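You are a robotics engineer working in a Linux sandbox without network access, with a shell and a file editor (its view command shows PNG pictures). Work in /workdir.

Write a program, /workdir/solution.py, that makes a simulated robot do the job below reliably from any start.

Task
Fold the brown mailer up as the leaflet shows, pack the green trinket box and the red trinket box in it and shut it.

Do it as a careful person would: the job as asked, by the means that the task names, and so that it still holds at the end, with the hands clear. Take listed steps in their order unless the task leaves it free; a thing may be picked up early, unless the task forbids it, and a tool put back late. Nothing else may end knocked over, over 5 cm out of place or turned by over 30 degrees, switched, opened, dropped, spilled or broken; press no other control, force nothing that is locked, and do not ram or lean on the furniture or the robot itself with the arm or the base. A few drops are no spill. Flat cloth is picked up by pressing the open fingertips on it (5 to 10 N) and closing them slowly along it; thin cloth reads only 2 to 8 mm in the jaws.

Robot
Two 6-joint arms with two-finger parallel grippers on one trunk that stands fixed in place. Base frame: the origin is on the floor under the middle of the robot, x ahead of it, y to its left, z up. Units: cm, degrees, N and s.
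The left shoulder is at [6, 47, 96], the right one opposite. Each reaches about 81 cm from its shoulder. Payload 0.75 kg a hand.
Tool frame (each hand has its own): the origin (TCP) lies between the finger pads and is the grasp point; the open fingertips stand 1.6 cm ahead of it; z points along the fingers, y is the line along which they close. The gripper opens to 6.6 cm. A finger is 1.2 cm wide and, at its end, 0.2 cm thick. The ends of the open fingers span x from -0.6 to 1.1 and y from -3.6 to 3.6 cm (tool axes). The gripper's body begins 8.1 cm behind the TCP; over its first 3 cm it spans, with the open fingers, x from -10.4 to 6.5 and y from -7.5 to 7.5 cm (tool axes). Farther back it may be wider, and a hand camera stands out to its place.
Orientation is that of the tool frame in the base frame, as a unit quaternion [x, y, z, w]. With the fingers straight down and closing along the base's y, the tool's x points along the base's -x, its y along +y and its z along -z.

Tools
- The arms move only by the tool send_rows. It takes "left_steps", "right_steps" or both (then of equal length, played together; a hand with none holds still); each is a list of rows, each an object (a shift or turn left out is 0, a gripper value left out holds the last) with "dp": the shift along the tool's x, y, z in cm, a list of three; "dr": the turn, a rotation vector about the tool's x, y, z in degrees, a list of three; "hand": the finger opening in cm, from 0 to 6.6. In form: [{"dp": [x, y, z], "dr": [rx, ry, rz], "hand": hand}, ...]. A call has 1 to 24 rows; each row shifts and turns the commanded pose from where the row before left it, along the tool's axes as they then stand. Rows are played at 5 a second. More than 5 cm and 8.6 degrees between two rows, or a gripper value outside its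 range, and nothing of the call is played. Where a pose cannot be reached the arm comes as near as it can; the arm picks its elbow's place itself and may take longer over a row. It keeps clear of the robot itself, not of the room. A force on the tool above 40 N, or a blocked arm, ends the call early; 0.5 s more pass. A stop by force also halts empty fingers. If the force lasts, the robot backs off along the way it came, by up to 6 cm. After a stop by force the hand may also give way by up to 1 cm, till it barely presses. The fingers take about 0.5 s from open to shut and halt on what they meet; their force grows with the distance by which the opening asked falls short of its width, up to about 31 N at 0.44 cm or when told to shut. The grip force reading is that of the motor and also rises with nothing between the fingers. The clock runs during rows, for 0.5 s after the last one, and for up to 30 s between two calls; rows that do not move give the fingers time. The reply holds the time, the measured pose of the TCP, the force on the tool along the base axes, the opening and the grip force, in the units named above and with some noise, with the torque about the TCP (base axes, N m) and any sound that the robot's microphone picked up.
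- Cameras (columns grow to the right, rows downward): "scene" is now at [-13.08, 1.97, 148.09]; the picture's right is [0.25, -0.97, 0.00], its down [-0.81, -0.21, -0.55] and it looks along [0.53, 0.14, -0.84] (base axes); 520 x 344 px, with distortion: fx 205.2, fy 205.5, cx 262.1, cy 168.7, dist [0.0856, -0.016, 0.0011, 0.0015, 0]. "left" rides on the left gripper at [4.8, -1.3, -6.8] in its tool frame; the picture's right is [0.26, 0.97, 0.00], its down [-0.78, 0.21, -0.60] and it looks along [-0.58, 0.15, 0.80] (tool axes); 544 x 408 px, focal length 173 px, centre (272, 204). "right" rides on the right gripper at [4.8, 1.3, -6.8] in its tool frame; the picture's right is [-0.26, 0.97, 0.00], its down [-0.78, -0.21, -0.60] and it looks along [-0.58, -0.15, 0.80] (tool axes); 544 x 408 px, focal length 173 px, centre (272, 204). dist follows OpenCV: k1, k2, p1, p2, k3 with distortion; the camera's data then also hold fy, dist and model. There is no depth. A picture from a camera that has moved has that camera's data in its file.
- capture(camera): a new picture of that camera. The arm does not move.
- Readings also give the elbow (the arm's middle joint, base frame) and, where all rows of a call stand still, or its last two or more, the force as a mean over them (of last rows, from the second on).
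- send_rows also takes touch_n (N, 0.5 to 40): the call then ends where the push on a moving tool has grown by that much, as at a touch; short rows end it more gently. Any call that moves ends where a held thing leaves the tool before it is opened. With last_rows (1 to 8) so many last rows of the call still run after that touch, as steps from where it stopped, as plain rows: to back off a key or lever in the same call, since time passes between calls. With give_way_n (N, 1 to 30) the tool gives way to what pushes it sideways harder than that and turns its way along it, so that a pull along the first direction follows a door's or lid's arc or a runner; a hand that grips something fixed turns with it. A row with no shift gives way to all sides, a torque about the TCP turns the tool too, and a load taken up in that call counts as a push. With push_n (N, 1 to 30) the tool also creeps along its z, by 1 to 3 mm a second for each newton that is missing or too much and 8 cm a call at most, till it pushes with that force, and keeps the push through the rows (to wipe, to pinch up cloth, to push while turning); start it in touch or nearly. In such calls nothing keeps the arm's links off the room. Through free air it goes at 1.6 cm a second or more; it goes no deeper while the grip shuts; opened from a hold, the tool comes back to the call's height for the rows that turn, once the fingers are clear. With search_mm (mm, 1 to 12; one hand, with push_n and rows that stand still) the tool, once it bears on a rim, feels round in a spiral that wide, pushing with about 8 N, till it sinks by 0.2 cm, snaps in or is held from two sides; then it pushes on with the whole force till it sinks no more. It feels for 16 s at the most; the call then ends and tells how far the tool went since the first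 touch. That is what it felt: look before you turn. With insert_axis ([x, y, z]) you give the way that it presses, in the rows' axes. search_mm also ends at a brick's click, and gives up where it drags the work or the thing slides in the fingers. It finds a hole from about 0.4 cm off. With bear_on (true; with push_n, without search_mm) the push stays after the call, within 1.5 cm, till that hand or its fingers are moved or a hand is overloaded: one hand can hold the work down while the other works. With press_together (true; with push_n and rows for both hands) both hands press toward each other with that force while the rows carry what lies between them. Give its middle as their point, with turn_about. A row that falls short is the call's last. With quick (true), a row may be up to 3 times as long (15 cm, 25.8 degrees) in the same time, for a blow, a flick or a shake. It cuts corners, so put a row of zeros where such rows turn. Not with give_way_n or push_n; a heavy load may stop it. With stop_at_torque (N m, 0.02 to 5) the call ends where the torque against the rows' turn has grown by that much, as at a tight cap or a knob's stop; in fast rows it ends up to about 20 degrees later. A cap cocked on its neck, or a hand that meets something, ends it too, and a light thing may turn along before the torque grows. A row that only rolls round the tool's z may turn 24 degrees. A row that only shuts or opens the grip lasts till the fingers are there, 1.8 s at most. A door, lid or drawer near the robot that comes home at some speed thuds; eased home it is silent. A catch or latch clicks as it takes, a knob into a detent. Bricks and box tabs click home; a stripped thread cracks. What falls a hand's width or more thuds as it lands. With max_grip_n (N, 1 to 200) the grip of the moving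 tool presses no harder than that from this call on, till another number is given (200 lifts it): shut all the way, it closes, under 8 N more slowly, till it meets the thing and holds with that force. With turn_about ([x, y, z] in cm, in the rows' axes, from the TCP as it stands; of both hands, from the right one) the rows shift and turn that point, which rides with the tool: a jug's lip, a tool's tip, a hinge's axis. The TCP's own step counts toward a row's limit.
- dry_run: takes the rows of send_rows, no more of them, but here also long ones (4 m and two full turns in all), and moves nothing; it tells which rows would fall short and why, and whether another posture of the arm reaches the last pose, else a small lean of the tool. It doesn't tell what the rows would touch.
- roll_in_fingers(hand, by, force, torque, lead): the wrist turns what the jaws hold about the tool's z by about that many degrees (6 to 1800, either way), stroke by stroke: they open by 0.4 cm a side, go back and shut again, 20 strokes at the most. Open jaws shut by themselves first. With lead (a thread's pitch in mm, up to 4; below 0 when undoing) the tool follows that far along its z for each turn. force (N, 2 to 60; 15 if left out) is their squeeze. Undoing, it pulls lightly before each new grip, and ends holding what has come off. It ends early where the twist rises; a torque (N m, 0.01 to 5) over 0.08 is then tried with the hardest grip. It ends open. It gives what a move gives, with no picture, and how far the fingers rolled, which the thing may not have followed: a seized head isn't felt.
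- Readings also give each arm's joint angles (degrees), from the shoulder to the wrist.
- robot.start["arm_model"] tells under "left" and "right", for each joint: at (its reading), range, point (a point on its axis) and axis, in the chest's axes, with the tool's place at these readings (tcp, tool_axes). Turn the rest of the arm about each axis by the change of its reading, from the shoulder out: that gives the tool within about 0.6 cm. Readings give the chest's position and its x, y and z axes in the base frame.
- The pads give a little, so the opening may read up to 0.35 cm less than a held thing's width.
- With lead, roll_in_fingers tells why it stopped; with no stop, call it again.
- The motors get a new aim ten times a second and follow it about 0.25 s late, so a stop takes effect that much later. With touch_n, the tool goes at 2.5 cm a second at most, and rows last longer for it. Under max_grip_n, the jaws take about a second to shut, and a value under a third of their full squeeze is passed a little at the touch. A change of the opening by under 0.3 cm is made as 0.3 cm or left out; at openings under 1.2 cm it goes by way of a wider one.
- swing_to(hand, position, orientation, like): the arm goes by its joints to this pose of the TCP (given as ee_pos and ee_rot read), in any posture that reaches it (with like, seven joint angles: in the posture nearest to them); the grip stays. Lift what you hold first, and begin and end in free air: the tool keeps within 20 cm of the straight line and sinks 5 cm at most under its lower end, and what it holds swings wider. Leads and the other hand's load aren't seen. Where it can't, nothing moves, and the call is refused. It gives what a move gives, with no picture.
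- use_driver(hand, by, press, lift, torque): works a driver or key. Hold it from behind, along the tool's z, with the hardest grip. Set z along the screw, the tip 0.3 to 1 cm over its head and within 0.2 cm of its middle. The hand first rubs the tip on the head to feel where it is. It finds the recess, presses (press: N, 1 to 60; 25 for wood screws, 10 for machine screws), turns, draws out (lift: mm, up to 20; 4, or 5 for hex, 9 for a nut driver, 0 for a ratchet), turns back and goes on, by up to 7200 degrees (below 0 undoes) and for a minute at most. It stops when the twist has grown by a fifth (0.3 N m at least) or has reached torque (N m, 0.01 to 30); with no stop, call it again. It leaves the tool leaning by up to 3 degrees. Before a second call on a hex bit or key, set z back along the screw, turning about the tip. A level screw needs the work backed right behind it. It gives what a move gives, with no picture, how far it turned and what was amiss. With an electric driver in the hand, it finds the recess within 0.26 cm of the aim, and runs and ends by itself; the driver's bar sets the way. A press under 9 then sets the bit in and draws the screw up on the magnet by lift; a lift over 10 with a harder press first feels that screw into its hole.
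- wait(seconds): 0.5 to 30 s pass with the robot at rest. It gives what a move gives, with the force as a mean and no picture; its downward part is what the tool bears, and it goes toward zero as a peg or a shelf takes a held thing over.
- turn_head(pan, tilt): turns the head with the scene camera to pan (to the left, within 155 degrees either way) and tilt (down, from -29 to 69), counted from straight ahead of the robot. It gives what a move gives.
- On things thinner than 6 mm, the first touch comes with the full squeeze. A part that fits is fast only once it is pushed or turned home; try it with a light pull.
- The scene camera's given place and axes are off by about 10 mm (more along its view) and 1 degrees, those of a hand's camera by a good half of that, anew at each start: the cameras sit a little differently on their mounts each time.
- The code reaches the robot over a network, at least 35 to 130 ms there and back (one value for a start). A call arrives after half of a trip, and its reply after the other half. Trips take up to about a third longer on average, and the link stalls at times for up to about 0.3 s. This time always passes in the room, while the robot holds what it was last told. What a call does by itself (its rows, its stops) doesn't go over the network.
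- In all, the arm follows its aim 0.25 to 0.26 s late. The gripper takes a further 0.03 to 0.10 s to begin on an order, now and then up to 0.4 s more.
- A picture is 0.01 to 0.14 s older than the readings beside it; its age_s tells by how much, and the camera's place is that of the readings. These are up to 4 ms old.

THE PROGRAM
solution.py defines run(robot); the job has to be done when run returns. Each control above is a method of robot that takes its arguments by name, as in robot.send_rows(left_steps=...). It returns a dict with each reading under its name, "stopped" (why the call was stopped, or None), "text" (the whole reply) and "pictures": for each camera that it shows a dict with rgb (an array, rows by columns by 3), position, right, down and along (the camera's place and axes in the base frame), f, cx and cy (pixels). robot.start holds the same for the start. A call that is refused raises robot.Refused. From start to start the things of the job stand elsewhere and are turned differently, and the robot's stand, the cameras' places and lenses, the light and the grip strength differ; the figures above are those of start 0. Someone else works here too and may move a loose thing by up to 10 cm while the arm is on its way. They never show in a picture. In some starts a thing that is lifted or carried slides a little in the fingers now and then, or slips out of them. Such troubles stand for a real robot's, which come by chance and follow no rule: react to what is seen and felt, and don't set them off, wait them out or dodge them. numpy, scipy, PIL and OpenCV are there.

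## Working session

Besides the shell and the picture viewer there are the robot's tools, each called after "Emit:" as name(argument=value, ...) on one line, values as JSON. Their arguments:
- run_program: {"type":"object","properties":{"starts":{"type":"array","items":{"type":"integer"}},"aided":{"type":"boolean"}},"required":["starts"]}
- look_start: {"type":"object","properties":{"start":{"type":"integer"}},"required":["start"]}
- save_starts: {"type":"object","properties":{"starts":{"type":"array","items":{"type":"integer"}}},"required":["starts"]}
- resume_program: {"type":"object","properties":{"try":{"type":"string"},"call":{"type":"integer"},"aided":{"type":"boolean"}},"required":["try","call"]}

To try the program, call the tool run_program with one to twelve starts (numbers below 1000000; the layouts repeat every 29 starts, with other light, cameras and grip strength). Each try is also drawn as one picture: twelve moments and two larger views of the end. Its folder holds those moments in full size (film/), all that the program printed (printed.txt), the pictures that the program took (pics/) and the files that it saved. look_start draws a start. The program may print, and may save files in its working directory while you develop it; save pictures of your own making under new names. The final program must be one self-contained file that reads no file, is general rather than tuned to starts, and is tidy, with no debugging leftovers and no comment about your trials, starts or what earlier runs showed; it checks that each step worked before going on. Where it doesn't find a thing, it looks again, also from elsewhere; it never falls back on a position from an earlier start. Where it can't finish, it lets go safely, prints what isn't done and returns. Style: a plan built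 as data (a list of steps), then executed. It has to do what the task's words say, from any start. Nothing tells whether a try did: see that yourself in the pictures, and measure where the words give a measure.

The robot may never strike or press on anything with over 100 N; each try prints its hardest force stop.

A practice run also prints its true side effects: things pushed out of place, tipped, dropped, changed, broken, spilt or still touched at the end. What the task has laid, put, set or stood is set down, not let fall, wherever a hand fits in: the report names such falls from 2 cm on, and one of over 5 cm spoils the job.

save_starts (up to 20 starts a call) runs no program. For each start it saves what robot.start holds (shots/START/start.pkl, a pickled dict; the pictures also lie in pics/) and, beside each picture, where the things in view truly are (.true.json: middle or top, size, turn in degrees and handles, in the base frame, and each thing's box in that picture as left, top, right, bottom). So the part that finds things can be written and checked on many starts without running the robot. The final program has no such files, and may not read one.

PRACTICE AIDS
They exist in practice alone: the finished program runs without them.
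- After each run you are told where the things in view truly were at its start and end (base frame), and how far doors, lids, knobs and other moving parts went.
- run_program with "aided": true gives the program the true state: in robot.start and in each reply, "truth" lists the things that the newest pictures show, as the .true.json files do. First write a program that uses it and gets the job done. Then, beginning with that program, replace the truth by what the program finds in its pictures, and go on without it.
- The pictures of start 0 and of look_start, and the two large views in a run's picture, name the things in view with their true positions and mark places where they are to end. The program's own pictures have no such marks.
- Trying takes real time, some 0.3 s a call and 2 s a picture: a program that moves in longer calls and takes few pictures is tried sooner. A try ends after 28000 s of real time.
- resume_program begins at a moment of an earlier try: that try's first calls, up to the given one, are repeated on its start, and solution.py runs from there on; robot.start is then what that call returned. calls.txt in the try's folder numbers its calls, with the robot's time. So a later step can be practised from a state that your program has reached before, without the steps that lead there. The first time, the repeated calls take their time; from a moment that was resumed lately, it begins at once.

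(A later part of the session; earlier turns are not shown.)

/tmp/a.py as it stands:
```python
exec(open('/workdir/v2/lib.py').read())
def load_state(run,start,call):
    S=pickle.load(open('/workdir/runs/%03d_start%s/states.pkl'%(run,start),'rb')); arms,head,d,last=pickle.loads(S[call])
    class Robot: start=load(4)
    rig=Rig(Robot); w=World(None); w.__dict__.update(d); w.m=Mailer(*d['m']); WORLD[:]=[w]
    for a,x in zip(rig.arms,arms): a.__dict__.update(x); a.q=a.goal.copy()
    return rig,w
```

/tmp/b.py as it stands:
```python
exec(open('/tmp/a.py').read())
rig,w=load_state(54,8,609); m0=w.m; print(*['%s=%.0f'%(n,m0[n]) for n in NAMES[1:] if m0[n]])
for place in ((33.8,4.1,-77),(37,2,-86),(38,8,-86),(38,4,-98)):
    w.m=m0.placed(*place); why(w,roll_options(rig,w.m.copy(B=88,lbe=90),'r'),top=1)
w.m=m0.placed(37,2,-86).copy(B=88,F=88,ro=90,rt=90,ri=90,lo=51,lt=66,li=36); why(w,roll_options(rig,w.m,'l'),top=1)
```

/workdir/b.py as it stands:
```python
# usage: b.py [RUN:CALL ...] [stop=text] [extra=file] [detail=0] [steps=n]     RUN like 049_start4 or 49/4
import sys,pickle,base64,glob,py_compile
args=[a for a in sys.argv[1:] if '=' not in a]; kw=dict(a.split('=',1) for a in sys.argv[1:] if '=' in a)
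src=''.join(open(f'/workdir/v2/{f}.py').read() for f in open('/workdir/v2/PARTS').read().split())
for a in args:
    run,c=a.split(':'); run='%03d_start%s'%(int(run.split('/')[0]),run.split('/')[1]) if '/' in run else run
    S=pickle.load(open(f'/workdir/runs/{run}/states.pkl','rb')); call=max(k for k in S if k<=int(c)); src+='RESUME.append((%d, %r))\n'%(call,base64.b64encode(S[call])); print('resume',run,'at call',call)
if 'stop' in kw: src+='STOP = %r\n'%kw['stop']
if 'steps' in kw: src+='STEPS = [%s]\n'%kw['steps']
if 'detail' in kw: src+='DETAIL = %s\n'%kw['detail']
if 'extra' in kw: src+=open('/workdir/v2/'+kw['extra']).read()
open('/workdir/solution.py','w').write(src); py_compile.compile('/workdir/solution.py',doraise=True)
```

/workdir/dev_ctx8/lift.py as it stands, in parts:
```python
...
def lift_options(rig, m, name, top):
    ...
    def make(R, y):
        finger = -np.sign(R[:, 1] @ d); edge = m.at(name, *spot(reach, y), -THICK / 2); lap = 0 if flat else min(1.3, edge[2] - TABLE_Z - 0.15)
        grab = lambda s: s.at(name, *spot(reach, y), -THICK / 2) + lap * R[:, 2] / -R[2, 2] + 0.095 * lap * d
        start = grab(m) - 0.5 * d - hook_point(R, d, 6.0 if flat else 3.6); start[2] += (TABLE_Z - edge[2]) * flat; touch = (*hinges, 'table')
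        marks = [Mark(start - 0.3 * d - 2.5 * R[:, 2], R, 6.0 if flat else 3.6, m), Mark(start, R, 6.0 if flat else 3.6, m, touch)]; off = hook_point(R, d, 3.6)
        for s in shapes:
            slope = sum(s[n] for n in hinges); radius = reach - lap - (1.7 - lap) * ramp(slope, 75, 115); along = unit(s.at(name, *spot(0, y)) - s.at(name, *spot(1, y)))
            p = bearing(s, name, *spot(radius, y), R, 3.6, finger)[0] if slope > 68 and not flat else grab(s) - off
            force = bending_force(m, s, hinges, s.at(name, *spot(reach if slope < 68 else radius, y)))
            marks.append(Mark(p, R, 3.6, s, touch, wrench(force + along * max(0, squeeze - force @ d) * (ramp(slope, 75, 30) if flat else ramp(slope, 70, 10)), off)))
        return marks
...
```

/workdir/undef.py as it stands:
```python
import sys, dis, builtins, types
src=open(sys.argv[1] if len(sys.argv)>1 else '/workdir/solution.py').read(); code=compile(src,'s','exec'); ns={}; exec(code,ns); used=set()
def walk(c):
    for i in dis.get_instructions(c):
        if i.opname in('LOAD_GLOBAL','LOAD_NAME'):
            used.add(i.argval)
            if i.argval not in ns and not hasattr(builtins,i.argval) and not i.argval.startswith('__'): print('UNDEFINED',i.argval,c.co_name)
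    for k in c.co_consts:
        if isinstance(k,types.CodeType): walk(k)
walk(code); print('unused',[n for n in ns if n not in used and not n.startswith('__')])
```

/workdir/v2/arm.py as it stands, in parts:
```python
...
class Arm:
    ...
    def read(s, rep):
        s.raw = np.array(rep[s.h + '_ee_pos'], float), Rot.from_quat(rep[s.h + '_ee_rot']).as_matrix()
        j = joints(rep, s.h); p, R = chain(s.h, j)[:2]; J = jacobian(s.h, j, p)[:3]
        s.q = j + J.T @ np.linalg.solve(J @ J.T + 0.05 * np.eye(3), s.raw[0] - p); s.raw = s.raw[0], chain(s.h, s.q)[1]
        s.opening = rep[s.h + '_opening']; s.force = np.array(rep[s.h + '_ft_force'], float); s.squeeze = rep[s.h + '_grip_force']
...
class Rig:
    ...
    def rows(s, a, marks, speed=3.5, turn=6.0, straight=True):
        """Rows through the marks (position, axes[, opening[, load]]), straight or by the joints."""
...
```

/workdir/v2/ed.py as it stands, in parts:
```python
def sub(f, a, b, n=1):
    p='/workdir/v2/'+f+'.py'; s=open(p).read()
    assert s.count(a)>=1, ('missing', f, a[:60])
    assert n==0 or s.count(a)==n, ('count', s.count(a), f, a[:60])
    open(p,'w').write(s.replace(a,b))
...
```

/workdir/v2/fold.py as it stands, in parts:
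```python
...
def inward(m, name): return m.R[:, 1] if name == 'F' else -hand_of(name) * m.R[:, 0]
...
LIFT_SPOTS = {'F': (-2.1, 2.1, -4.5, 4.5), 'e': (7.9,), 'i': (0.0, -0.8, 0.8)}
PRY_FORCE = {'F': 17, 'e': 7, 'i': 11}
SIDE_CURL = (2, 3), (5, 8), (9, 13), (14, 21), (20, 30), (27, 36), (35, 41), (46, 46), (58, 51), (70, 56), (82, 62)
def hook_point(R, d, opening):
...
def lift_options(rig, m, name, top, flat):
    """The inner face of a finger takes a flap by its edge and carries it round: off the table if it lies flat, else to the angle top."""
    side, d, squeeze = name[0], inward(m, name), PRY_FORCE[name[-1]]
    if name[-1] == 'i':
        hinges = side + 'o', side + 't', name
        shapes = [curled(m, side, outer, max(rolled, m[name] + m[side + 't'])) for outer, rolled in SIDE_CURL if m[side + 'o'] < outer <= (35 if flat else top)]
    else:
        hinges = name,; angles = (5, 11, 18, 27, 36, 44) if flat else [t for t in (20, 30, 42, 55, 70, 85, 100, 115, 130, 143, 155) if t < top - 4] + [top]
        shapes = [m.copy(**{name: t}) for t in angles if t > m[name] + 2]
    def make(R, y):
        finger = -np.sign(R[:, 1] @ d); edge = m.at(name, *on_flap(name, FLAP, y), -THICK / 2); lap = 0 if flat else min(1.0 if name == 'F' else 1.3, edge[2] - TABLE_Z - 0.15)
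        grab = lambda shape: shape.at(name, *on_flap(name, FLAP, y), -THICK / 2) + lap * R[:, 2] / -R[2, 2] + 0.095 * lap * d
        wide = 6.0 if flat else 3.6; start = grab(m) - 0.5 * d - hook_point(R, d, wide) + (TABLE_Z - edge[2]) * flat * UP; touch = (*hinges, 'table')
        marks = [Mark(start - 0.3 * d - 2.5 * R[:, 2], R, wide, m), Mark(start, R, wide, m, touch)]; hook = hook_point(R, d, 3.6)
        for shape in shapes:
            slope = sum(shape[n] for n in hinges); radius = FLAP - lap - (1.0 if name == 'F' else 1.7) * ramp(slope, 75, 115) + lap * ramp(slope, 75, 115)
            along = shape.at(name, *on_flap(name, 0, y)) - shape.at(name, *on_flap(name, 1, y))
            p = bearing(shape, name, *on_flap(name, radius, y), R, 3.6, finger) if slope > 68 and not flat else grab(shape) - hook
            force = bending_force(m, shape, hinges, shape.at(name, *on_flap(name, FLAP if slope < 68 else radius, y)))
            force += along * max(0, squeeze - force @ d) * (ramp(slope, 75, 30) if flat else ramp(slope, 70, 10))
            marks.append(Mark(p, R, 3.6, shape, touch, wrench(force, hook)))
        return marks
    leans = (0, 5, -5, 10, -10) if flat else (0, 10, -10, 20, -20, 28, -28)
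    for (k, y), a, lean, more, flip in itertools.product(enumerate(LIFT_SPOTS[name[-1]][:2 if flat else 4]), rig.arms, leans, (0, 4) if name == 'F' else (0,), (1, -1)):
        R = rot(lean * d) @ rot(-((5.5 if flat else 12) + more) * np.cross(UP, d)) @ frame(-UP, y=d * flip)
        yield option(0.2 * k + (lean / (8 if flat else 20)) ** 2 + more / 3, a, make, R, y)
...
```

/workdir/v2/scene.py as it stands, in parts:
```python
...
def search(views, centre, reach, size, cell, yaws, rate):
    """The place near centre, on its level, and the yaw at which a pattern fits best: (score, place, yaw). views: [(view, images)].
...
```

```bash
cd /workdir; cut -c1-200 runs/059_start27/out.txt | head -40; cat v2/rec.py | head -80
```

```text
## raise the front wall 214
  plan right cost 2.9 gap 0.78 z[-0.3 0.2 -0.9] x[-0.9 0.0 0.3] hold [-4.0 1.5 0.4] z[0.2 -0.1 -1.0]
    hold l221 [-4.1 1.5 0.5] e[0 0 0] F[3 1 24] o0.0 g26 F=17 |40.9 9.9 -72
    glance  | fit 0.0 0.0 0.0 [18, 214, 167] 
  plan right cost 2.1 gap 0.55 z[-0.3 0.2 -0.9] x[0.9 0.0 -0.3] 
    f x[0 0 0] r234 [4.7 -8.0 1.8] e[4 7 6] F[5 -17 6] o3.8 g6 F=29 |41.0 9.9 -71
    f x[-1 0 -2] r235 [5.0 -7.6 1.9] e[7 10 4] F[-3 -3 -1] o3.7 g2 F=34 |41.1 10.0 -70
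    f x[-1 -2 -3] r236 [5.4 -7.4 1.9] e[11 8 -4] F[0 -3 -3] o3.6 g1 F=36
    f x[-2 -3 -1] r237 [5.2 -7.4 2.4] e[9 2 -8] F[2 -3 -5] o3.6 g2 F=39
    f x[-3 -3 1] r238 [4.1 -7.4 3.5] e[-2 -6 -5] F[5 -5 -2] o3.6 g2 F=44
    f x[-3 -2 2] r239 [3.2 -6.8 4.9] e[-15 -12 4] F[3 -9 1] o3.7 g2 F=54
    f x[-2 -1 1] r240 [5.1 -3.5 5.6] e[5 9 8] F[3 -6 0] o3.6 g0 F=23
    f x[-2 -2 -1] r241 [4.7 -3.1 4.9] e[1 3 2] F[4 -6 1] o3.6 g0 
    f x[-2 -3 -1] r242 [4.8 -2.4 4.2] e[2 0 -3] F[5 -6 2] o3.6 g0 
    f x[-3 -2 -1] r243 [4.5 -1.7 3.5] e[-1 -4 -5] F[4 -6 1] o3.6 g0 
    f x[-3 -2 0] r244 [4.4 -1.1 2.9] e[-2 -4 -5] F[5 -6 2] o3.6 g0 
    hard r245 [6.1 -1.0 0.9] e[17 1 -20] F[-1 -1 3] o3.6 g0 
  => F=23 |41.1 10.0 -70 | fit 0.0 0.0 -0.1 [229, 240, 160] 
END calls 42 real 399 s cpu 8 s

import pickle, time, traceback, base64, sys
np.set_printoptions(precision=2, suppress=True, linewidth=200)
LOG = []; OUT = []; HEARD = []; WORLD = []; BASE = [0]; LOOKS = []; TRUTH = {}; SEEN = {}; T0 = time.time(); STATES = {}
RESUME = []; STOP = None; STEPS = [999]; OVERRIDE = False; DETAIL = True
def log(*a):
    if not OUT: OUT.append(open('out.txt', 'w', buffering=1))
    print(*a, file=OUT[0])
def record(rig, rep):
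    HEARD.extend(l for l in rep.get('text', '').split('\n') if any(x in l.lower() for x in ('sound', 'hear', 'click', 'thud')))
    TRUTH.update({t['name']: dict(t, stamp=len(LOG)) for t in rep.get('truth', [])})
    LOG.append(({k: v for k, v in rep.items() if k not in ('text', 'pictures')}, {a.h: (a.q.copy(), getattr(a, 'goal', None)) for a in rig.arms}))
def save_log():
    log('END calls %d real %.0f s cpu %.0f s' % (len(LOG), time.time() - T0, time.process_time())); pickle.dump(LOG, open('log.pkl', 'wb')); pickle.dump(LOOKS, open('looks.pkl', 'wb')); pickle.dump(STATES, open('states.pkl', 'wb'))
SHORT = {'front wall': 'F', 'back wall': 'B', 'lid': 'L', 'tuck flap': 'T'}
for _s in ('left', 'right'):
    for _n, _a in [('front ear', 'fe'), ('back ear', 'be'), ('outer wall', 'o'), ('wall top', 't'), ('inner wall', 'i'), ('lid wing', 'w')]:
        SHORT[_s + ' ' + _n] = _s[0] + _a
def angles(full=False):
    T = {t['name'].replace('brown mailer', '').strip() or 'floor': t for t in TRUTH.values()}
    new = {SHORT[n]: t['now'] for n, t in sorted(T.items()) if n in SHORT and abs(t['now'] - (0 if full else SEEN.get(SHORT[n], 0))) > (2.4 if full else 1.4)}; SEEN.update(new)
    s = ' '.join('%s=%.0f' % x for x in new.items())
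    if 'floor' in T:
        f = T['floor']; x = np.r_[f['centre'][:2], f['yaw'] / 8, f['tilt'] / 8]
        if full or abs(x - SEEN.get('floor', 0)).max() > 0.12: SEEN['floor'] = x; s += ' |%s %.0f' % (fmt(f['centre'][:2]), f['yaw']) + (' t%d' % f['tilt'] if f['tilt'] else '')
    return s
def fmt(v, k=1): return ' '.join('%.*f' % (k, round(x, k) + 0.0) for x in v)
def trace(rig, a, tag='', shoot=False):
    if not DETAIL and not shoot: return
    ACTED[0] = len(LOG)
    m = WORLD[0].m; p, R = a.pose(); g, G = a.pose(a.goal); o = m.pos * [1, 1, 0] + TABLE_Z * UP
    log('    %s %s%d [%s] e[%s] F[%s] o%.1f g%.0f' % (tag, a.h[0], BASE[0] + len(LOG) - 1, fmt((p - o) @ m.R), fmt((p - g) @ m.R * 10, 0), fmt(a.force @ m.R, 0), a.opening, a.squeeze), angles(), *HEARD); HEARD.clear()
def plain(m): return m.pos.copy(), m.R.copy(), m.ang.copy()
def state_of(rig, w):
    return pickle.dumps(([{k: getattr(a, k) for k in ('zero', 'base', 'tip', 'cam_p', 'cam_R', 'sag', 'side', 'load', 'goal', 'planted', 'cmd')} for a in rig.arms], rig.head, dict(w.__dict__, m=plain(w.m)), [plain(x) for x in LAST]))
def checkpoint(rig, w): STATES[BASE[0] + len(LOG) - 1] = state_of(rig, w)
def resumed(robot):
    if RESUME: robot.start = robot.wait(seconds=0.5)
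def restore(rig, w):
    WORLD[:] = [w]
    if not RESUME: return False
    states = [(c, pickle.loads(base64.b64decode(x))) for c, x in RESUME]
    call, (arms, rig.head, d, last) = min(states, key=lambda s: sum(abs(x['goal'] - a.q).sum() for a, x in zip(rig.arms, s[1][0])))
    BASE[0] = call + 1; w.__dict__.update(d); w.m = Mailer(*d['m']); LAST[:] = [Mailer(*x) for x in last]; w.tries.clear()
    for a, x in zip(rig.arms, arms): a.__dict__.update(x)
    rig.picture('scene')
    return True
def stop_here(step, w):
    STEPS[0] -= 1
    return STEPS[0] <= 0 or STOP and STOP in step.what and step.done(w)
def pack_view(v):
    return dict(png=cv2.imencode('.png', v.rgb)[1], f=v.f, c=v.c, dist=v.dist, eye=v.eye.copy(), axes=v.axes.copy(), info=v.info, hidden=cv2.imencode('.png', v.hidden)[1], h=v.arm and v.arm.h)
def unpack_view(d):
    v = View(dict(rgb=cv2.imdecode(d['png'], 1), f=d['f'][0], fy=d['f'][1], cx=d['c'][0] + 0.5, cy=d['c'][1] + 0.5, dist=d['dist']), d['eye'], d['axes']); v.info = d['info']; v.hidden = cv2.imdecode(d['hidden'], 0); v.arm = d['h']; v.classify()
    return v
LAST = []; ACTED = [0]
def truth_prior(w, since):
    fresh = [t for t in TRUTH.values() if t['stamp'] >= since]; base = LAST[0].copy() if LAST else w.m.copy(); base.ang = w.m.ang.copy()
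    t = true_mailer(fresh, base); m = (LAST[1] if LAST else w.m).copy(); m.ang = t.ang.copy()
    if LAST: m.pos = m.pos + m.R @ LAST[0].R.T @ (t.pos - LAST[0].pos); m.R = t.R @ LAST[0].R.T @ m.R
    return t, m, [SHORT[n] for n in (x['name'].replace('brown mailer', '').strip() for x in fresh) if n in SHORT]
def watched(rig, w, views, doubt, kind, work):
    entry = dict(kind=kind, call=BASE[0] + len(LOG) - 1, views=[pack_view(v) for v in views], m=plain(w.m), doubt=doubt, truth=dict(TRUTH), things=dict(w.things), packed=set(w.packed), edge=w.edge); LOOKS.append(entry)
    before = w.m; ok = work(); entry['got'] = entry['best'] = plain(w.m)
    if kind == 'still': return ok
    if not TRUTH:
        log('  =>' if kind == 'look' else '    glance', *['%s=%.0f' % (n, w.m[n]) for n in NAMES[1:] if (abs(w.m[n]) > 3 if kind == 'look' else abs(w.m[n] - before[n]) > 3)], '|%s %.0f' % (fmt(w.m.pos[:2]), w.m.yaw), [int(v.support) for v in views]); return ok
    t, prior, fresh = truth_prior(w, ACTED[0] + 2 if kind == 'look' else len(LOG) - 5); d = w.m.ang - prior.ang; off = np.r_[(w.m.pos - prior.pos)[:2], w.m.yaw - prior.yaw]; entry['fresh'] = fresh
    wrong = abs(d).max() > 12 or abs(off * [1, 1, 0.25]).max() > 0.8; support = [int(v.support) for v in views]
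    if wrong and OVERRIDE:
        m = fit(prior, views, {'*': 1.5})[0]; m.ang = (m.ang + prior.ang) / 2; w.m = Mailer(m.pos, Rz(m.yaw), m.ang); ok = True
    entry['best'] = w.m.pos.copy(), w.m.R.copy(), prior.ang
    if kind == 'look' and abs(off * [1, 1, 0.25]).max() < 0.8: LAST[:] = t, w.m.copy()
    log('  =>' if kind == 'look' else '    glance', angles(kind == 'look'), '| fit', fmt(off), support, *['%s%+.0f' % (n, x) for n, x in zip(NAMES, d) if abs(x) > 3], 'WRONG' * int(wrong))
    return ok
def against_truth(w, name, c, yaw):
    t = TRUTH.get(name + ' trinket box')
    if not t: return '[%s] %.0f' % (fmt(c), yaw)
    if not LAST: return '[%s] %.0f true [%s] %.0f' % (fmt(c), yaw, fmt(t['centre']), t['yaw'])
    A = LAST[1].R @ LAST[0].R.T; e = LAST[1].pos + A @ (np.array(t['centre']) - LAST[0].pos); e[2] = t['centre'][2]
```

```bash
cd /workdir; cat /tmp/sec.py; python3 /tmp/sec.py 056 27 150 300 | cut -c1-160
```

```text
import sys,re
# sec.py RUN START from to [filter regex]
d='/workdir/runs/%03d_start%s/out.txt'%(int(sys.argv[1]),sys.argv[2]); a,b=int(sys.argv[3]),int(sys.argv[4]); on=False; skip=sys.argv[5] if len(sys.argv)>5 else None
for l in open(d):
    l=re.sub(' +',' ',l.strip())
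    if l.startswith('##'): on=a<=int(l.split()[-1])<=b
    if on and not (skip and re.match(skip,l)): print(l[:200])
## lift the front wall off the table 175
plan right cost 2.7 gap 0.44 z[0.0 0.2 -1.0] x[-1.0 0.0 0.0] hold [0.0 1.5 0.5] z[0.4 -0.2 -0.9]
hold l183 [0.0 1.6 0.6] e[0 0 0] F[2 0 22] o0.0 g25 F=2
glance | fit -0.1 0.1 0.0 [35, 192, 166]
plan right cost 2.3 gap 0.44 z[0.0 0.2 -1.0] x[-1.0 0.0 0.0]
land r195 [2.3 -8.3 0.6] e[1 2 2] F[1 0 5] o6.0 g0
close 0.04 3.5 r197 [2.4 -8.4 0.5] e[1 -1 0] F[0 -2 1] o5.1 g2
close 0.04 3.6 r198 [2.4 -8.4 0.5] e[1 -1 1] F[0 -4 1] o5.1 g1
close 0.03 3.9 r199 [2.4 -8.4 0.5] e[1 -1 1] F[0 -4 2] o5.1 g2
close 0.00 3.9 r200 [2.4 -8.5 0.5] e[1 -2 0] F[-2 -4 6] o4.8 g3
close 0.02 3.9 r201 [2.4 -8.5 0.5] e[2 -2 1] F[1 -10 3] o4.8 g5
close 0.05 3.9 r202 [2.5 -8.4 0.5] e[2 -1 1] F[5 -18 1] o4.9 g6
pry r203 [2.4 -7.2 3.8] e[2 -3 -3] F[7 -15 4] o4.8 g5 F=41
=> F=17 |40.9 9.9 -72 | fit 0.0 0.1 0.0 [247, 240, 170]
## raise the front wall 212
plan right cost 1.9 gap 0.71 z[-0.2 0.2 -1.0] x[-1.0 0.0 0.2] hold [0.0 1.5 0.5] z[0.3 -0.6 -0.7]
hold l222 [-0.2 1.4 0.6] e[0 0 0] F[8 5 23] o0.0 g26
glance | fit 0.0 0.0 -0.1 [19, 221, 162]
plan right cost 1.1 gap 0.71 z[-0.2 0.2 -1.0] x[-1.0 0.0 0.2]
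f x[0 0 0] r234 [5.0 -7.4 1.3] e[7 12 5] F[3 -9 2] o3.7 g3 F=39
f x[0 -2 -1] r235 [5.1 -7.3 1.3] e[7 13 2] F[-5 1 -2] o3.6 g2
f x[0 -5 0] r236 [5.4 -7.8 1.2] e[11 4 -8] F[0 -3 -5] o3.6 g1 F=35
f x[0 -5 2] r237 [4.8 -7.6 2.2] e[5 -1 -7] F[1 -5 -4] o3.6 g2 F=41
f x[-1 -4 3] r238 [4.3 -7.1 3.3] e[-1 -5 -4] F[5 -7 -1] o3.6 g2 F=50
f x[-1 -3 4] r239 [4.0 -5.6 4.8] e[-6 -2 6] F[5 -9 -2] o3.6 g2 F=71
f x[-1 -3 2] r240 [4.0 -4.6 5.1] e[-6 -2 7] F[4 -10 2] o3.6 g2 F=84
f x[0 -2 0] r241 [4.1 -3.6 4.7] e[-4 -1 4] F[4 -10 4] o3.6 g1 F=98
f x[0 -2 0] r242 [4.4 -2.7 3.9] e[-2 -1 0] F[4 -9 3] o3.6 g1 F=114
f x[0 -2 0] r243 [4.4 -1.9 3.3] e[-2 -2 -1] F[3 -10 5] o3.6 g1 F=130
f x[1 -2 0] r244 [4.4 -1.6 3.0] e[-2 -4 1] F[7 -12 10] o3.7 g2 F=138 lfe=-4 rfe=-4
f x[0 -1 -1] r245 [4.4 -1.3 2.7] e[-2 -5 4] F[10 -17 18] o3.7 g4 F=144 lfe=-17 rfe=-17
f x[-2 2 -3] r246 [4.4 -1.1 2.5] e[-2 -5 4] F[10 -15 20] o3.7 g4 F=148 lfe=-31 rfe=-31
=> F=80 lfe=-20 rfe=-20 |40.9 10.0 -72 | fit 0.0 0.0 -0.2 [200, 224, 187]
## lift a back ear as a handle 256
plan left cost 3.6 gap 0.03 z[0.1 0.0 -1.0] x[0.0 1.0 0.0] hold [6.5 4.0 0.5] z[-0.2 0.4 -0.9]
hold r266 [6.6 4.1 0.5] e[0 0 0] F[1 -3 25] o0.0 g26
glance | fit 0.0 -0.1 0.2 [165, 60, 156]
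plan left cost 2.4 gap 0.03 z[0.1 0.0 -1.0] x[0.0 -1.0 0.0]
land l273 [-10.6 8.0 0.4] e[2 1 3] F[-3 -1 5] o6.0 g0
close 0.04 3.5 l275 [-10.6 8.0 0.4] e[0 0 1] F[-3 0 0] o5.3 g1
close 0.04 3.7 l276 [-10.6 8.0 0.4] e[0 0 1] F[-3 0 1] o5.3 g0
close 0.03 4.0 l277 [-10.6 8.0 0.4] e[0 0 1] F[-3 1 0] o5.3 g1
close 0.02 4.1 l278 [-10.7 8.0 0.4] e[-1 0 1] F[-4 0 2] o5.1 g2
close 0.02 4.1 l279 [-10.7 8.0 0.4] e[0 0 1] F[-6 1 2] o5.1 g3
close 0.02 4.1 l280 [-10.7 8.0 0.4] e[0 0 1] F[-8 -1 2] o5.1 g3
pry l281 [-9.3 7.9 4.4] e[0 0 4] F[-5 0 4] o4.3 g2 lbe=50
=> F=80 lbe=20 lfe=-20 rfe=-20 |41.1 10.2 -72 | fit 0.1 -0.1 0.2 [201, 237, 181]
## crease that ear 288
plan left cost 2.9 gap 0.25 z[0.2 -0.2 -1.0] x[0.0 -1.0 0.2] hold [6.5 4.0 0.5] z[-0.2 0.4 -0.9]
hold r295 [6.5 4.0 0.5] e[0 0 0] F[-2 3 25] o0.0 g26 |41.2 10.3 -71
glance | fit 0.0 0.0 0.0 [183, 57, 166]
plan left cost 1.7 gap 0.25 z[0.2 -0.2 -1.0] x[0.0 -1.0 0.2]
f x[0 0 0] l303 [-10.4 7.7 1.3] e[4 0 2] F[-4 -2 1] o3.6 g1 lbe=29
f x[-1 0 -1] l304 [-10.2 7.4 1.9] e[3 -3 -1] F[0 0 -3] o3.6 g0 lbe=35
f x[-2 0 0] l305 [-9.9 7.7 2.8] e[0 -1 -1] F[-1 0 -3] o3.6 g1 lbe=42
f x[-2 0 0] l306 [-9.1 7.8 3.6] e[-1 0 -1] F[-1 0 -3] o3.6 g0 lbe=54
f x[-1 0 1] l307 [-7.9 8.1 4.3] e[-1 1 1] F[-4 -3 1] o3.6 g0 lbe=70
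f x[-1 0 0] l308 [-6.9 8.1 4.5] e[-1 2 1] F[-5 -4 1] o3.6 g0 lbe=84
f x[-1 0 0] l309 [-5.9 8.1 4.3] e[-1 1 0] F[-5 -2 2] o3.6 g0 lbe=98 |41.2 10.3 -72
f x[-1 0 0] l310 [-5.0 8.0 3.9] e[-1 0 0] F[-5 -3 1] o3.6 g1 lbe=115
f x[0 0 0] l311 [-4.2 8.0 3.3] e[-1 0 -1] F[-4 -2 2] o3.6 g0 lbe=131
f x[0 0 0] l312 [-3.6 8.0 2.8] e[0 0 -1] F[-6 -3 0] o3.6 g0 lbe=145
f x[0 0 0] l313 [-3.1 8.0 2.2] e[0 1 -1] F[-2 -2 2] o3.6 g0 lbe=158
f x[-1 0 1] l314 [-2.8 8.0 1.4] e[-1 1 1] F[-7 -4 6] o3.6 g1 lbe=172
=> F=80 lbe=90 lfe=-20 rfe=-20 |41.1 10.3 -72 | fit 0.0 0.0 0.0 [220, 242, 186]
```

```bash
cd /workdir; cat > /tmp/st2.py <<'E'
import sys,re,glob
# st2.py RUN 'step text' n : lag table of the first n follow lines
for d in sorted(glob.glob('/workdir/runs/%03d_*'%int(sys.argv[1]))):
    on=False; last=''
    for l in open(d+'/out.txt'):
        l=re.sub(' +',' ',l.strip())
        if l.startswith('##'):
            on=sys.argv[2] in l; rows=[]; call=l.split()[-1]
        elif on and l.startswith('f x'):
            e=re.search(r'e\[(.*?)\]',l)[1]; a=re.search(r'\b(F|lbe|[lr]o)=(-?\d+)',l.split(' g')[-1]); rows.append('%s:%s'%(e.replace(' ',','),a[2] if a else ''))
        elif l.startswith('=>'):
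            if on and rows: print(d.split('start')[1],call,re.search(sys.argv[4]+r'=\d+',last)[0] if re.search(sys.argv[4]+r'=\d+',last) else '','|',' '.join(rows[:int(sys.argv[3])]))
            last=l; on=False
E
python3 /tmp/st2.py 56 'raise the front' 7 F; echo; python3 /tmp/st2.py 56 'crease that' 5 lbe; echo;  python3 /tmp/st2.py 56 'outer wall' 6 '[lr]t'
```

```text
10 183 F=29 | 3,5,3:39 5,2,-2:47 4,0,-3:56 2,2,1:74 2,1,1:88 2,2,2:104 2,3,2:118
12 259 F=29 | 4,4,1:39 5,5,-1:50 3,0,-4:56 1,2,-1:73 1,0,-1:86 1,1,0:102 1,1,0:117
15 181 F=28 | 6,8,5:42 7,8,1: 7,3,-2:45 1,-3,-4:52 -2,-3,-2:67 -2,-3,0:80 -2,0,2:98
19 211 F=26 | 5,8,4:41 7,7,1: 5,3,0:48 2,-3,-5:52 -3,-3,-1:68 -3,-3,0:82 -3,-2,2:97
2 172 F=36 | 5,7,3:49 5,5,-1: 2,-2,-2:54 0,-3,0:68 0,0,1:85 0,2,2:102 0,2,2:116
21 104 F=13 | -1,0,2: -1,-2,-4:15 -1,-2,-1:28 0,-2,-1:40 -1,1,2:58 -2,1,3:73 -2,2,4:88
27 212 F=17 | 7,12,5:39 7,13,2: 11,4,-8:35 5,-1,-7:41 -1,-5,-4:50 -6,-2,6:71 -6,-2,7:84
5 237 F=18 | 9,8,7:35 9,7,5: 8,3,0: 6,-1,-4:40 -1,-5,-4:49 -5,-5,2:67 -6,-4,1:80
7 177 F=24 | 3,7,5:38 4,5,0: 4,0,-4:42 1,-2,-2:53 -2,-1,1:70 -2,-2,2:83 -2,0,4:100

10 260 lbe=18 | 4,-3,1:27 5,-3,1: 1,-3,-3:31 -2,0,-3:39 -3,2,-2:52
12 334 lbe=20 | 0,-1,1: 4,-3,-2:33 0,0,-2:41 -2,1,-1:52 0,0,2:70
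15 256 lbe=18 | 0,-1,1: 2,-2,1:33 1,-3,-1:43 0,-1,-1:55 0,-1,1:71
19 284 lbe=21 | -3,0,0: -3,0,0:29 3,-3,0:48 2,-2,0:60 1,0,0:74
2 242 lbe=17 | -2,-2,2: -2,-2,-1: 7,-4,0:41 3,-2,-1:47 -1,0,-1:57
21 179 lbe=18 | 0,0,1: -1,0,-1: 0,0,1:30 1,0,1:44 -1,1,0:54
27 288 lbe=20 | 4,0,2:29 3,-3,-1:35 0,-1,-1:42 -1,0,-1:54 -1,1,1:70
5 313 lbe=18 | 0,0,1: 0,0,0:20 0,0,0:30 1,-1,-2:43 1,-1,-1:56
7 252 lbe=19 | -2,-2,0:17 -1,-2,-1:29 2,-3,-1:44 1,0,1:58 -1,1,1:70

10 515 rt=22 | -2,-4,-1: -1,-6,-4:13 3,-1,-2:19 4,2,-1:25 1,2,2:32 3,2,1:88
10 650 lt=19 | 2,-1,2: 0,-2,0:21 -1,-1,-1:27 -2,1,-1:34 -2,1,-1:42 -1,1,0:85
12 626 rt=22 | -5,-6,0:14 -5,-5,-1: 5,-2,-3:18 4,2,0:87 3,2,0:30 2,2,-1:38
12 802 lt=19 | 6,-4,2:3 6,-4,2: 3,-3,0: -1,1,-1: -4,2,0:6 -6,2,-2:8
12 838 lt=39 | 1,-1,1: 1,-1,0: -2,-1,-1:6 -3,1,0:7 -2,1,2:9 -3,2,2:11
12 874 lt=39 | 1,0,0: 1,-1,0:7 -2,1,-1: -3,1,1:9 -1,1,1:12 -1,1,0:14
12 912 lt=39 | -1,-3,-1: -1,-2,-3:5 -3,0,-1:7 -3,1,0:9 -4,2,3:11 -1,1,1:13
12 949 lt=39 | 2,-1,0: 1,-1,0:5 -2,0,0:7 -3,2,0: -3,1,2:10 -1,1,0:13
12 989 lt=39 | 0,-3,-1: 1,-2,0:4 -2,-2,0:6 -3,2,0: -3,3,1:9 -2,1,3:10
12 1026 lt=39 | 0,-2,-1: -1,-2,-1:6 -2,1,0: -4,3,1:9 -3,3,2:11 0,-1,2:4
15 510 rt=23 | -4,-3,2: -3,-4,-2:12 1,0,-2:18 3,2,-1:23 1,1,2:31 0,1,1:38
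15 673 lt=13 | 2,0,2:21 -2,0,-1:33 -1,-1,-2:39 -2,-1,-1:51 -1,-1,-1:86 -1,0,-2:88
19 536 rt=22 | -3,-3,1: -3,-3,-1:13 4,-2,-4:18 3,1,-1:26 2,2,1:32 1,2,1:42
19 673 lt=22 | 2,1,1:11 2,-1,0: -1,-1,-1:18 -2,0,-2:24 -1,0,-1:31 -2,1,0:42
2 480 rt=21 | -4,-4,0: -1,-5,-4:22 2,-3,-4:29 2,1,1:38 3,2,1:44 1,2,0:53
21 425 rt=19 | -5,-3,2:12 -3,-5,-2:13 2,-1,-1:20 4,2,-1:26 3,1,1:32 2,1,1:40
21 595 lt=12 | 3,-1,3:20 -1,-2,0:26 -2,-2,-2:33 -3,-1,-4:39 0,0,-3:52 -1,1,-2:86
27 530 rt=12 | -4,-5,1:21 -1,-6,-4:36 1,-2,-3:42 2,-1,-2:54 3,2,-1:67 5,3,-1:81
27 674 lt=21 | 3,0,2: 1,0,-1:19 -1,0,-1:25 -1,0,-1:32 -1,0,-2:42 -1,0,-2:85
5 564 rt=18 | -5,-3,2: -4,-3,-2:16 1,0,-2:21 3,2,-1:28 3,2,1:35 1,3,0:43
5 719 lt=14 | 1,0,2: -1,0,-1:32 -1,0,0:40 -2,0,-1:50 -2,0,-1:87 -2,-1,-2:88
7 509 rt=13 | -5,-4,0:13 -4,-5,-1:19 1,-1,-4:24 3,0,-2:31 2,0,0:38 3,2,0:49
7 688 lt=14 | 3,0,2: 0,0,-1:24 0,0,-1:31 -1,0,-2:38 0,0,-1:48 0,0,-3:86
```

```bash
cd /workdir; python3 - <<'E'
exec(open('/workdir/v2/ed.py').read())
sub('fold',"PRY_FORCE = {'F': 17, 'e': 7, 'i': 11}","PRY_FORCE = {'F': 17, 'e': 7, 'i': 11}\nCARRY_FORCE = {'F': 8, 'e': 6, 'i': 7.5}")
sub('fold',"side, d, squeeze = name[0], inward(m, name), PRY_FORCE[name[-1]]","side, d, squeeze = name[0], inward(m, name), (PRY_FORCE if flat else CARRY_FORCE)[name[-1]]")
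sub('fold',"min(1.0 if name == 'F' else 1.3, edge[2]","min(1.3, edge[2]")
E
python3 b.py 56/27:212 steps=1; cat v2/ed.py
```

```text
resume 056_start27 at call 212
def sub(f, a, b, n=1):
    p='/workdir/v2/'+f+'.py'; s=open(p).read()
    assert s.count(a)>=1, ('missing', f, a[:60])
    assert n==0 or s.count(a)==n, ('count', s.count(a), f, a[:60])
    open(p,'w').write(s.replace(a,b))
def func(f, name, text):
    """replace a top-level def"""
    import re
    p='/workdir/v2/'+f+'.py'; L=open(p).read().split('\n'); i=[k for k,l in enumerate(L) if l.startswith('def %s('%name) or l.startswith('class %s'%name+':') or l.startswith('class %s('%name)]; assert len(i)==1,(name,i); i=i[0]; j=i+1
    while j<len(L) and (L[j].startswith(' ') or L[j]=='' and j+1<len(L) and L[j+1].startswith(' ')): j+=1
    L[i:j]=text.strip('\n').split('\n') if text.strip() else []; open(p,'w').write('\n'.join(L))
```

Emit:
resume_program(try="056_start27", call=212, aided=true)

```text
start 27: the program ran to its end; ended at 407 s after 43 calls; force stops 0; side effects: parcel board was pushed out of place; picture: runs/060_start27/film.png
truly, at the start (base frame, cm): brown mailer middle [30.4, 13.5, 74.1], turned -66.0 degrees; green trinket box middle [50.6, 1.9, 75.7], turned -74.0 degrees; brown mailer inside top [30.8, 13.7, 74.3], turned -66.0 degrees; red trinket box middle [52.6, -5.2, 75.7], turned -74.0 degrees; brown mailer right front ear middle [27.3, 0.6, 74.1], turned to -0.0 degrees (shut 90.0, open 0.0); brown mailer right inner wall middle [37.4, -1.9, 74.1], turned to 0.0 degrees (shut 90.0, open 0.0); brown mailer right wall top middle [36.2, 0.8, 74.1], turned to 0.0 degrees (shut 90.0, open 0.0); brown mailer right outer wall middle [35.0, 3.5, 74.1],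 turned to -0.0 degrees (shut 90.0, open 0.0); brown mailer left lid wing middle [41.7, 28.7, 74.1], turned to 0.0 degrees (shut 90.0, open 0.0); brown mailer left back ear middle [33.5, 26.4, 74.1], turned to 0.0 degrees (shut 90.0, open 0.0); brown mailer lid middle [45.4, 20.3, 74.1], turned to -0.0 degrees (shut 90.0, open 0.0); brown mailer back wall middle [38.0, 17.0, 74.1], turned to -0.0 degrees (shut 90.0, open 0.0); brown mailer tuck flap middle [52.4, 23.5, 74.1], turned to -0.0 degrees (shut 90.0, open 0.0); brown mailer front wall middle [22.9, 10.1, 74.1], turned to 0.0 degrees (shut 90.0, open 0.0); brown mailer left outer wall middle [25.9, 23.5, 74.1], turned to -0.0 degrees (shut 90.0, open 0.0); brown mailer left wall top middle [24.6, 26.2, 74.1], turned to 0.0 degrees (shut 90.0, open 0.0)
truly, at the end (base frame, cm): brown mailer middle [41.0, 9.9, 74.2], turned -71.0 degrees; green trinket box middle [54.7, -15.8, 75.7], turned -74.0 degrees; brown mailer inside top [41.4, 10.1, 74.3], turned -71.0 degrees; red trinket box middle [56.8, -23.2, 75.7], turned -74.0 degrees; brown mailer left front ear middle [31.1, 17.1, 76.7], turned to -37.0 degrees (shut 90.0, open 0.0); brown mailer right front ear middle [37.4, -1.8, 76.7], turned to -37.0 degrees (shut 90.0, open 0.0); brown mailer front wall middle [35.7, 8.1, 76.8], turned to 90.7 degrees (shut 90.0, open 0.0); brown mailer left outer wall middle [37.5, 20.4, 74.2], turned to 0.0 degrees (shut 90.0, open 0.0); brown mailer left wall top middle [36.5, 23.2, 74.2], turned to 0.7 degrees (shut 90.0, open 0.0); brown mailer right outer wall middle [44.5, -0.5, 74.2], turned to 0.0 degrees (shut 90.0, open 0.0); brown mailer right wall top middle [45.4, -3.3, 74.2], turned to -0.1 degrees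 (shut 90.0, open 0.0); brown mailer left inner wall middle [35.6, 26.0, 74.2], turned to -0.0 degrees (shut 90.0, open 0.0); brown mailer right inner wall middle [46.4, -6.1, 74.2], turned to 0.1 degrees (shut 90.0, open 0.0); brown mailer left back ear middle [45.4, 22.4, 74.2], turned to 0.1 degrees (shut 90.0, open 0.0); brown mailer right back ear middle [52.1, 2.6, 74.2], turned to 0.0 degrees (shut 90.0, open 0.0); brown mailer back wall middle [48.9, 12.6, 74.2], turned to 0.0 degrees (shut 90.0, open 0.0)
truly, parts that move: brown mailer right front ear turns from 90 (shut) to 0 (open) degrees: -0 at the start, -70.7 to -0 on the way, -37 at the end; brown mailer right inner wall turns from 90 (shut) to 0 (open) degrees: 0 at the start, 0 to 0.1 on the way, 0.1 at the end; brown mailer right wall top turns from 90 (shut) to 0 (open) degrees: 0 at the start, -0.1 to 0 on the way, -0.1 at the end; brown mailer right outer wall turns from 90 (shut) to 0 (open) degrees: -0 at the start, -0 to 0.1 on the way, 0 at the end; brown mailer left lid wing turns from 90 (shut) to 0 (open) degrees: 0 at the start, 0 to 0 on the way, 0 at the end; brown mailer left back ear turns from 90 (shut) to 0 (open) degrees: 0 at the start, 0 to 0.1 on the way, 0.1 at the end; brown mailer lid turns from 90 (shut) to 0 (open) degrees: -0 at the start, -0 to -0 on the way, -0 at the end; brown mailer back wall turns from 90 (shut) to 0 (open) degrees: -0 at the start, -0 to -0 on the way, 0 at the end
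```

```bash
cd /workdir; cut -c1-200 runs/060_start27/out.txt | head -40
```

```text
## raise the front wall 214
  plan right cost 3.2 gap 0.56 z[-0.3 0.2 -0.9] x[0.9 0.0 -0.3] hold [-4.0 1.5 0.4] z[0.2 -0.1 -1.0]
    hold l221 [-4.0 1.4 0.5] e[0 0 0] F[2 1 25] o0.0 g26 F=17 |40.9 9.9 -72
    glance  | fit 0.0 0.1 0.0 [18, 213, 167] 
  plan right cost 2.3 gap 0.47 z[-0.3 0.2 -0.9] x[0.9 0.0 -0.3] 
    f x[0 0 0] r231 [4.3 -8.5 1.1] e[1 1 2] F[2 -11 2] o3.7 g3 F=21
    f x[-1 0 -1] r232 [4.3 -8.5 1.1] e[1 0 0] F[0 -7 2] o3.7 g3 
    f x[-1 0 -1] r233 [4.2 -8.3 1.7] e[1 -1 -3] F[-1 -5 -1] o3.7 g3 F=27
    f x[-1 0 0] r234 [4.2 -7.7 2.6] e[0 -2 -3] F[0 -5 -5] o3.7 g3 F=39
    f x[-1 0 1] r235 [4.3 -6.5 3.8] e[1 1 1] F[2 -7 -2] o3.6 g2 F=58
    f x[-1 0 1] r236 [4.6 -5.2 4.7] e[0 3 5] F[2 -9 1] o3.6 g2 F=75
    f x[-1 0 -1] r237 [4.6 -4.4 4.9] e[0 0 3] F[2 -9 1] o3.6 g2 F=84
    f x[-1 0 -2] r238 [4.7 -3.3 4.8] e[1 0 1] F[4 -10 3] o3.6 g2 F=99
    f x[-1 1 -2] r239 [4.7 -2.3 4.5] e[1 0 -1] F[3 -9 4] o3.6 g1 F=114
    f x[-1 1 -2] r240 [4.7 -1.4 3.8] e[1 0 -2] F[2 -7 4] o3.6 g0 F=130
    f x[-2 1 -2] r241 [4.7 -0.9 3.4] e[1 -2 0] F[6 -12 10] o3.7 g2 F=139 lfe=-7 rfe=-7
    hard r242 [4.9 -1.0 3.0] e[1 -1 -4] F[-2 -4 14] o3.6 g0 F=142 lfe=-16 rfe=-16
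    hard r243 [5.0 -1.2 2.6] e[2 -1 -4] F[-1 -7 20] o3.6 g0 F=146 lfe=-23 rfe=-23
    hard r244 [5.1 -1.1 2.5] e[0 0 -1] F[-3 -8 22] o3.6 g0 F=148 lfe=-30 rfe=-30
    hard r245 [5.1 -1.1 2.3] e[0 1 -2] F[-3 -5 23] o3.6 g0 F=151 lfe=-42 rfe=-42
    hard r246 [5.2 -1.0 1.8] e[1 1 -5] F[-6 -2 21] o3.5 g0 F=159 lfe=-71 rfe=-71
  => F=91 lfe=-37 rfe=-37 |41.0 9.9 -71 | fit -0.1 0.0 -0.1 [266, 266, 182] 
END calls 43 real 60 s cpu 8 s
```

```bash
cd /workdir; python3 b.py && cd /tmp && python3 /workdir/undef.py
```

```text
unused ['PLATFORM', 'run', 'sys', 'unpack_view', 'overlay', 'why']
```

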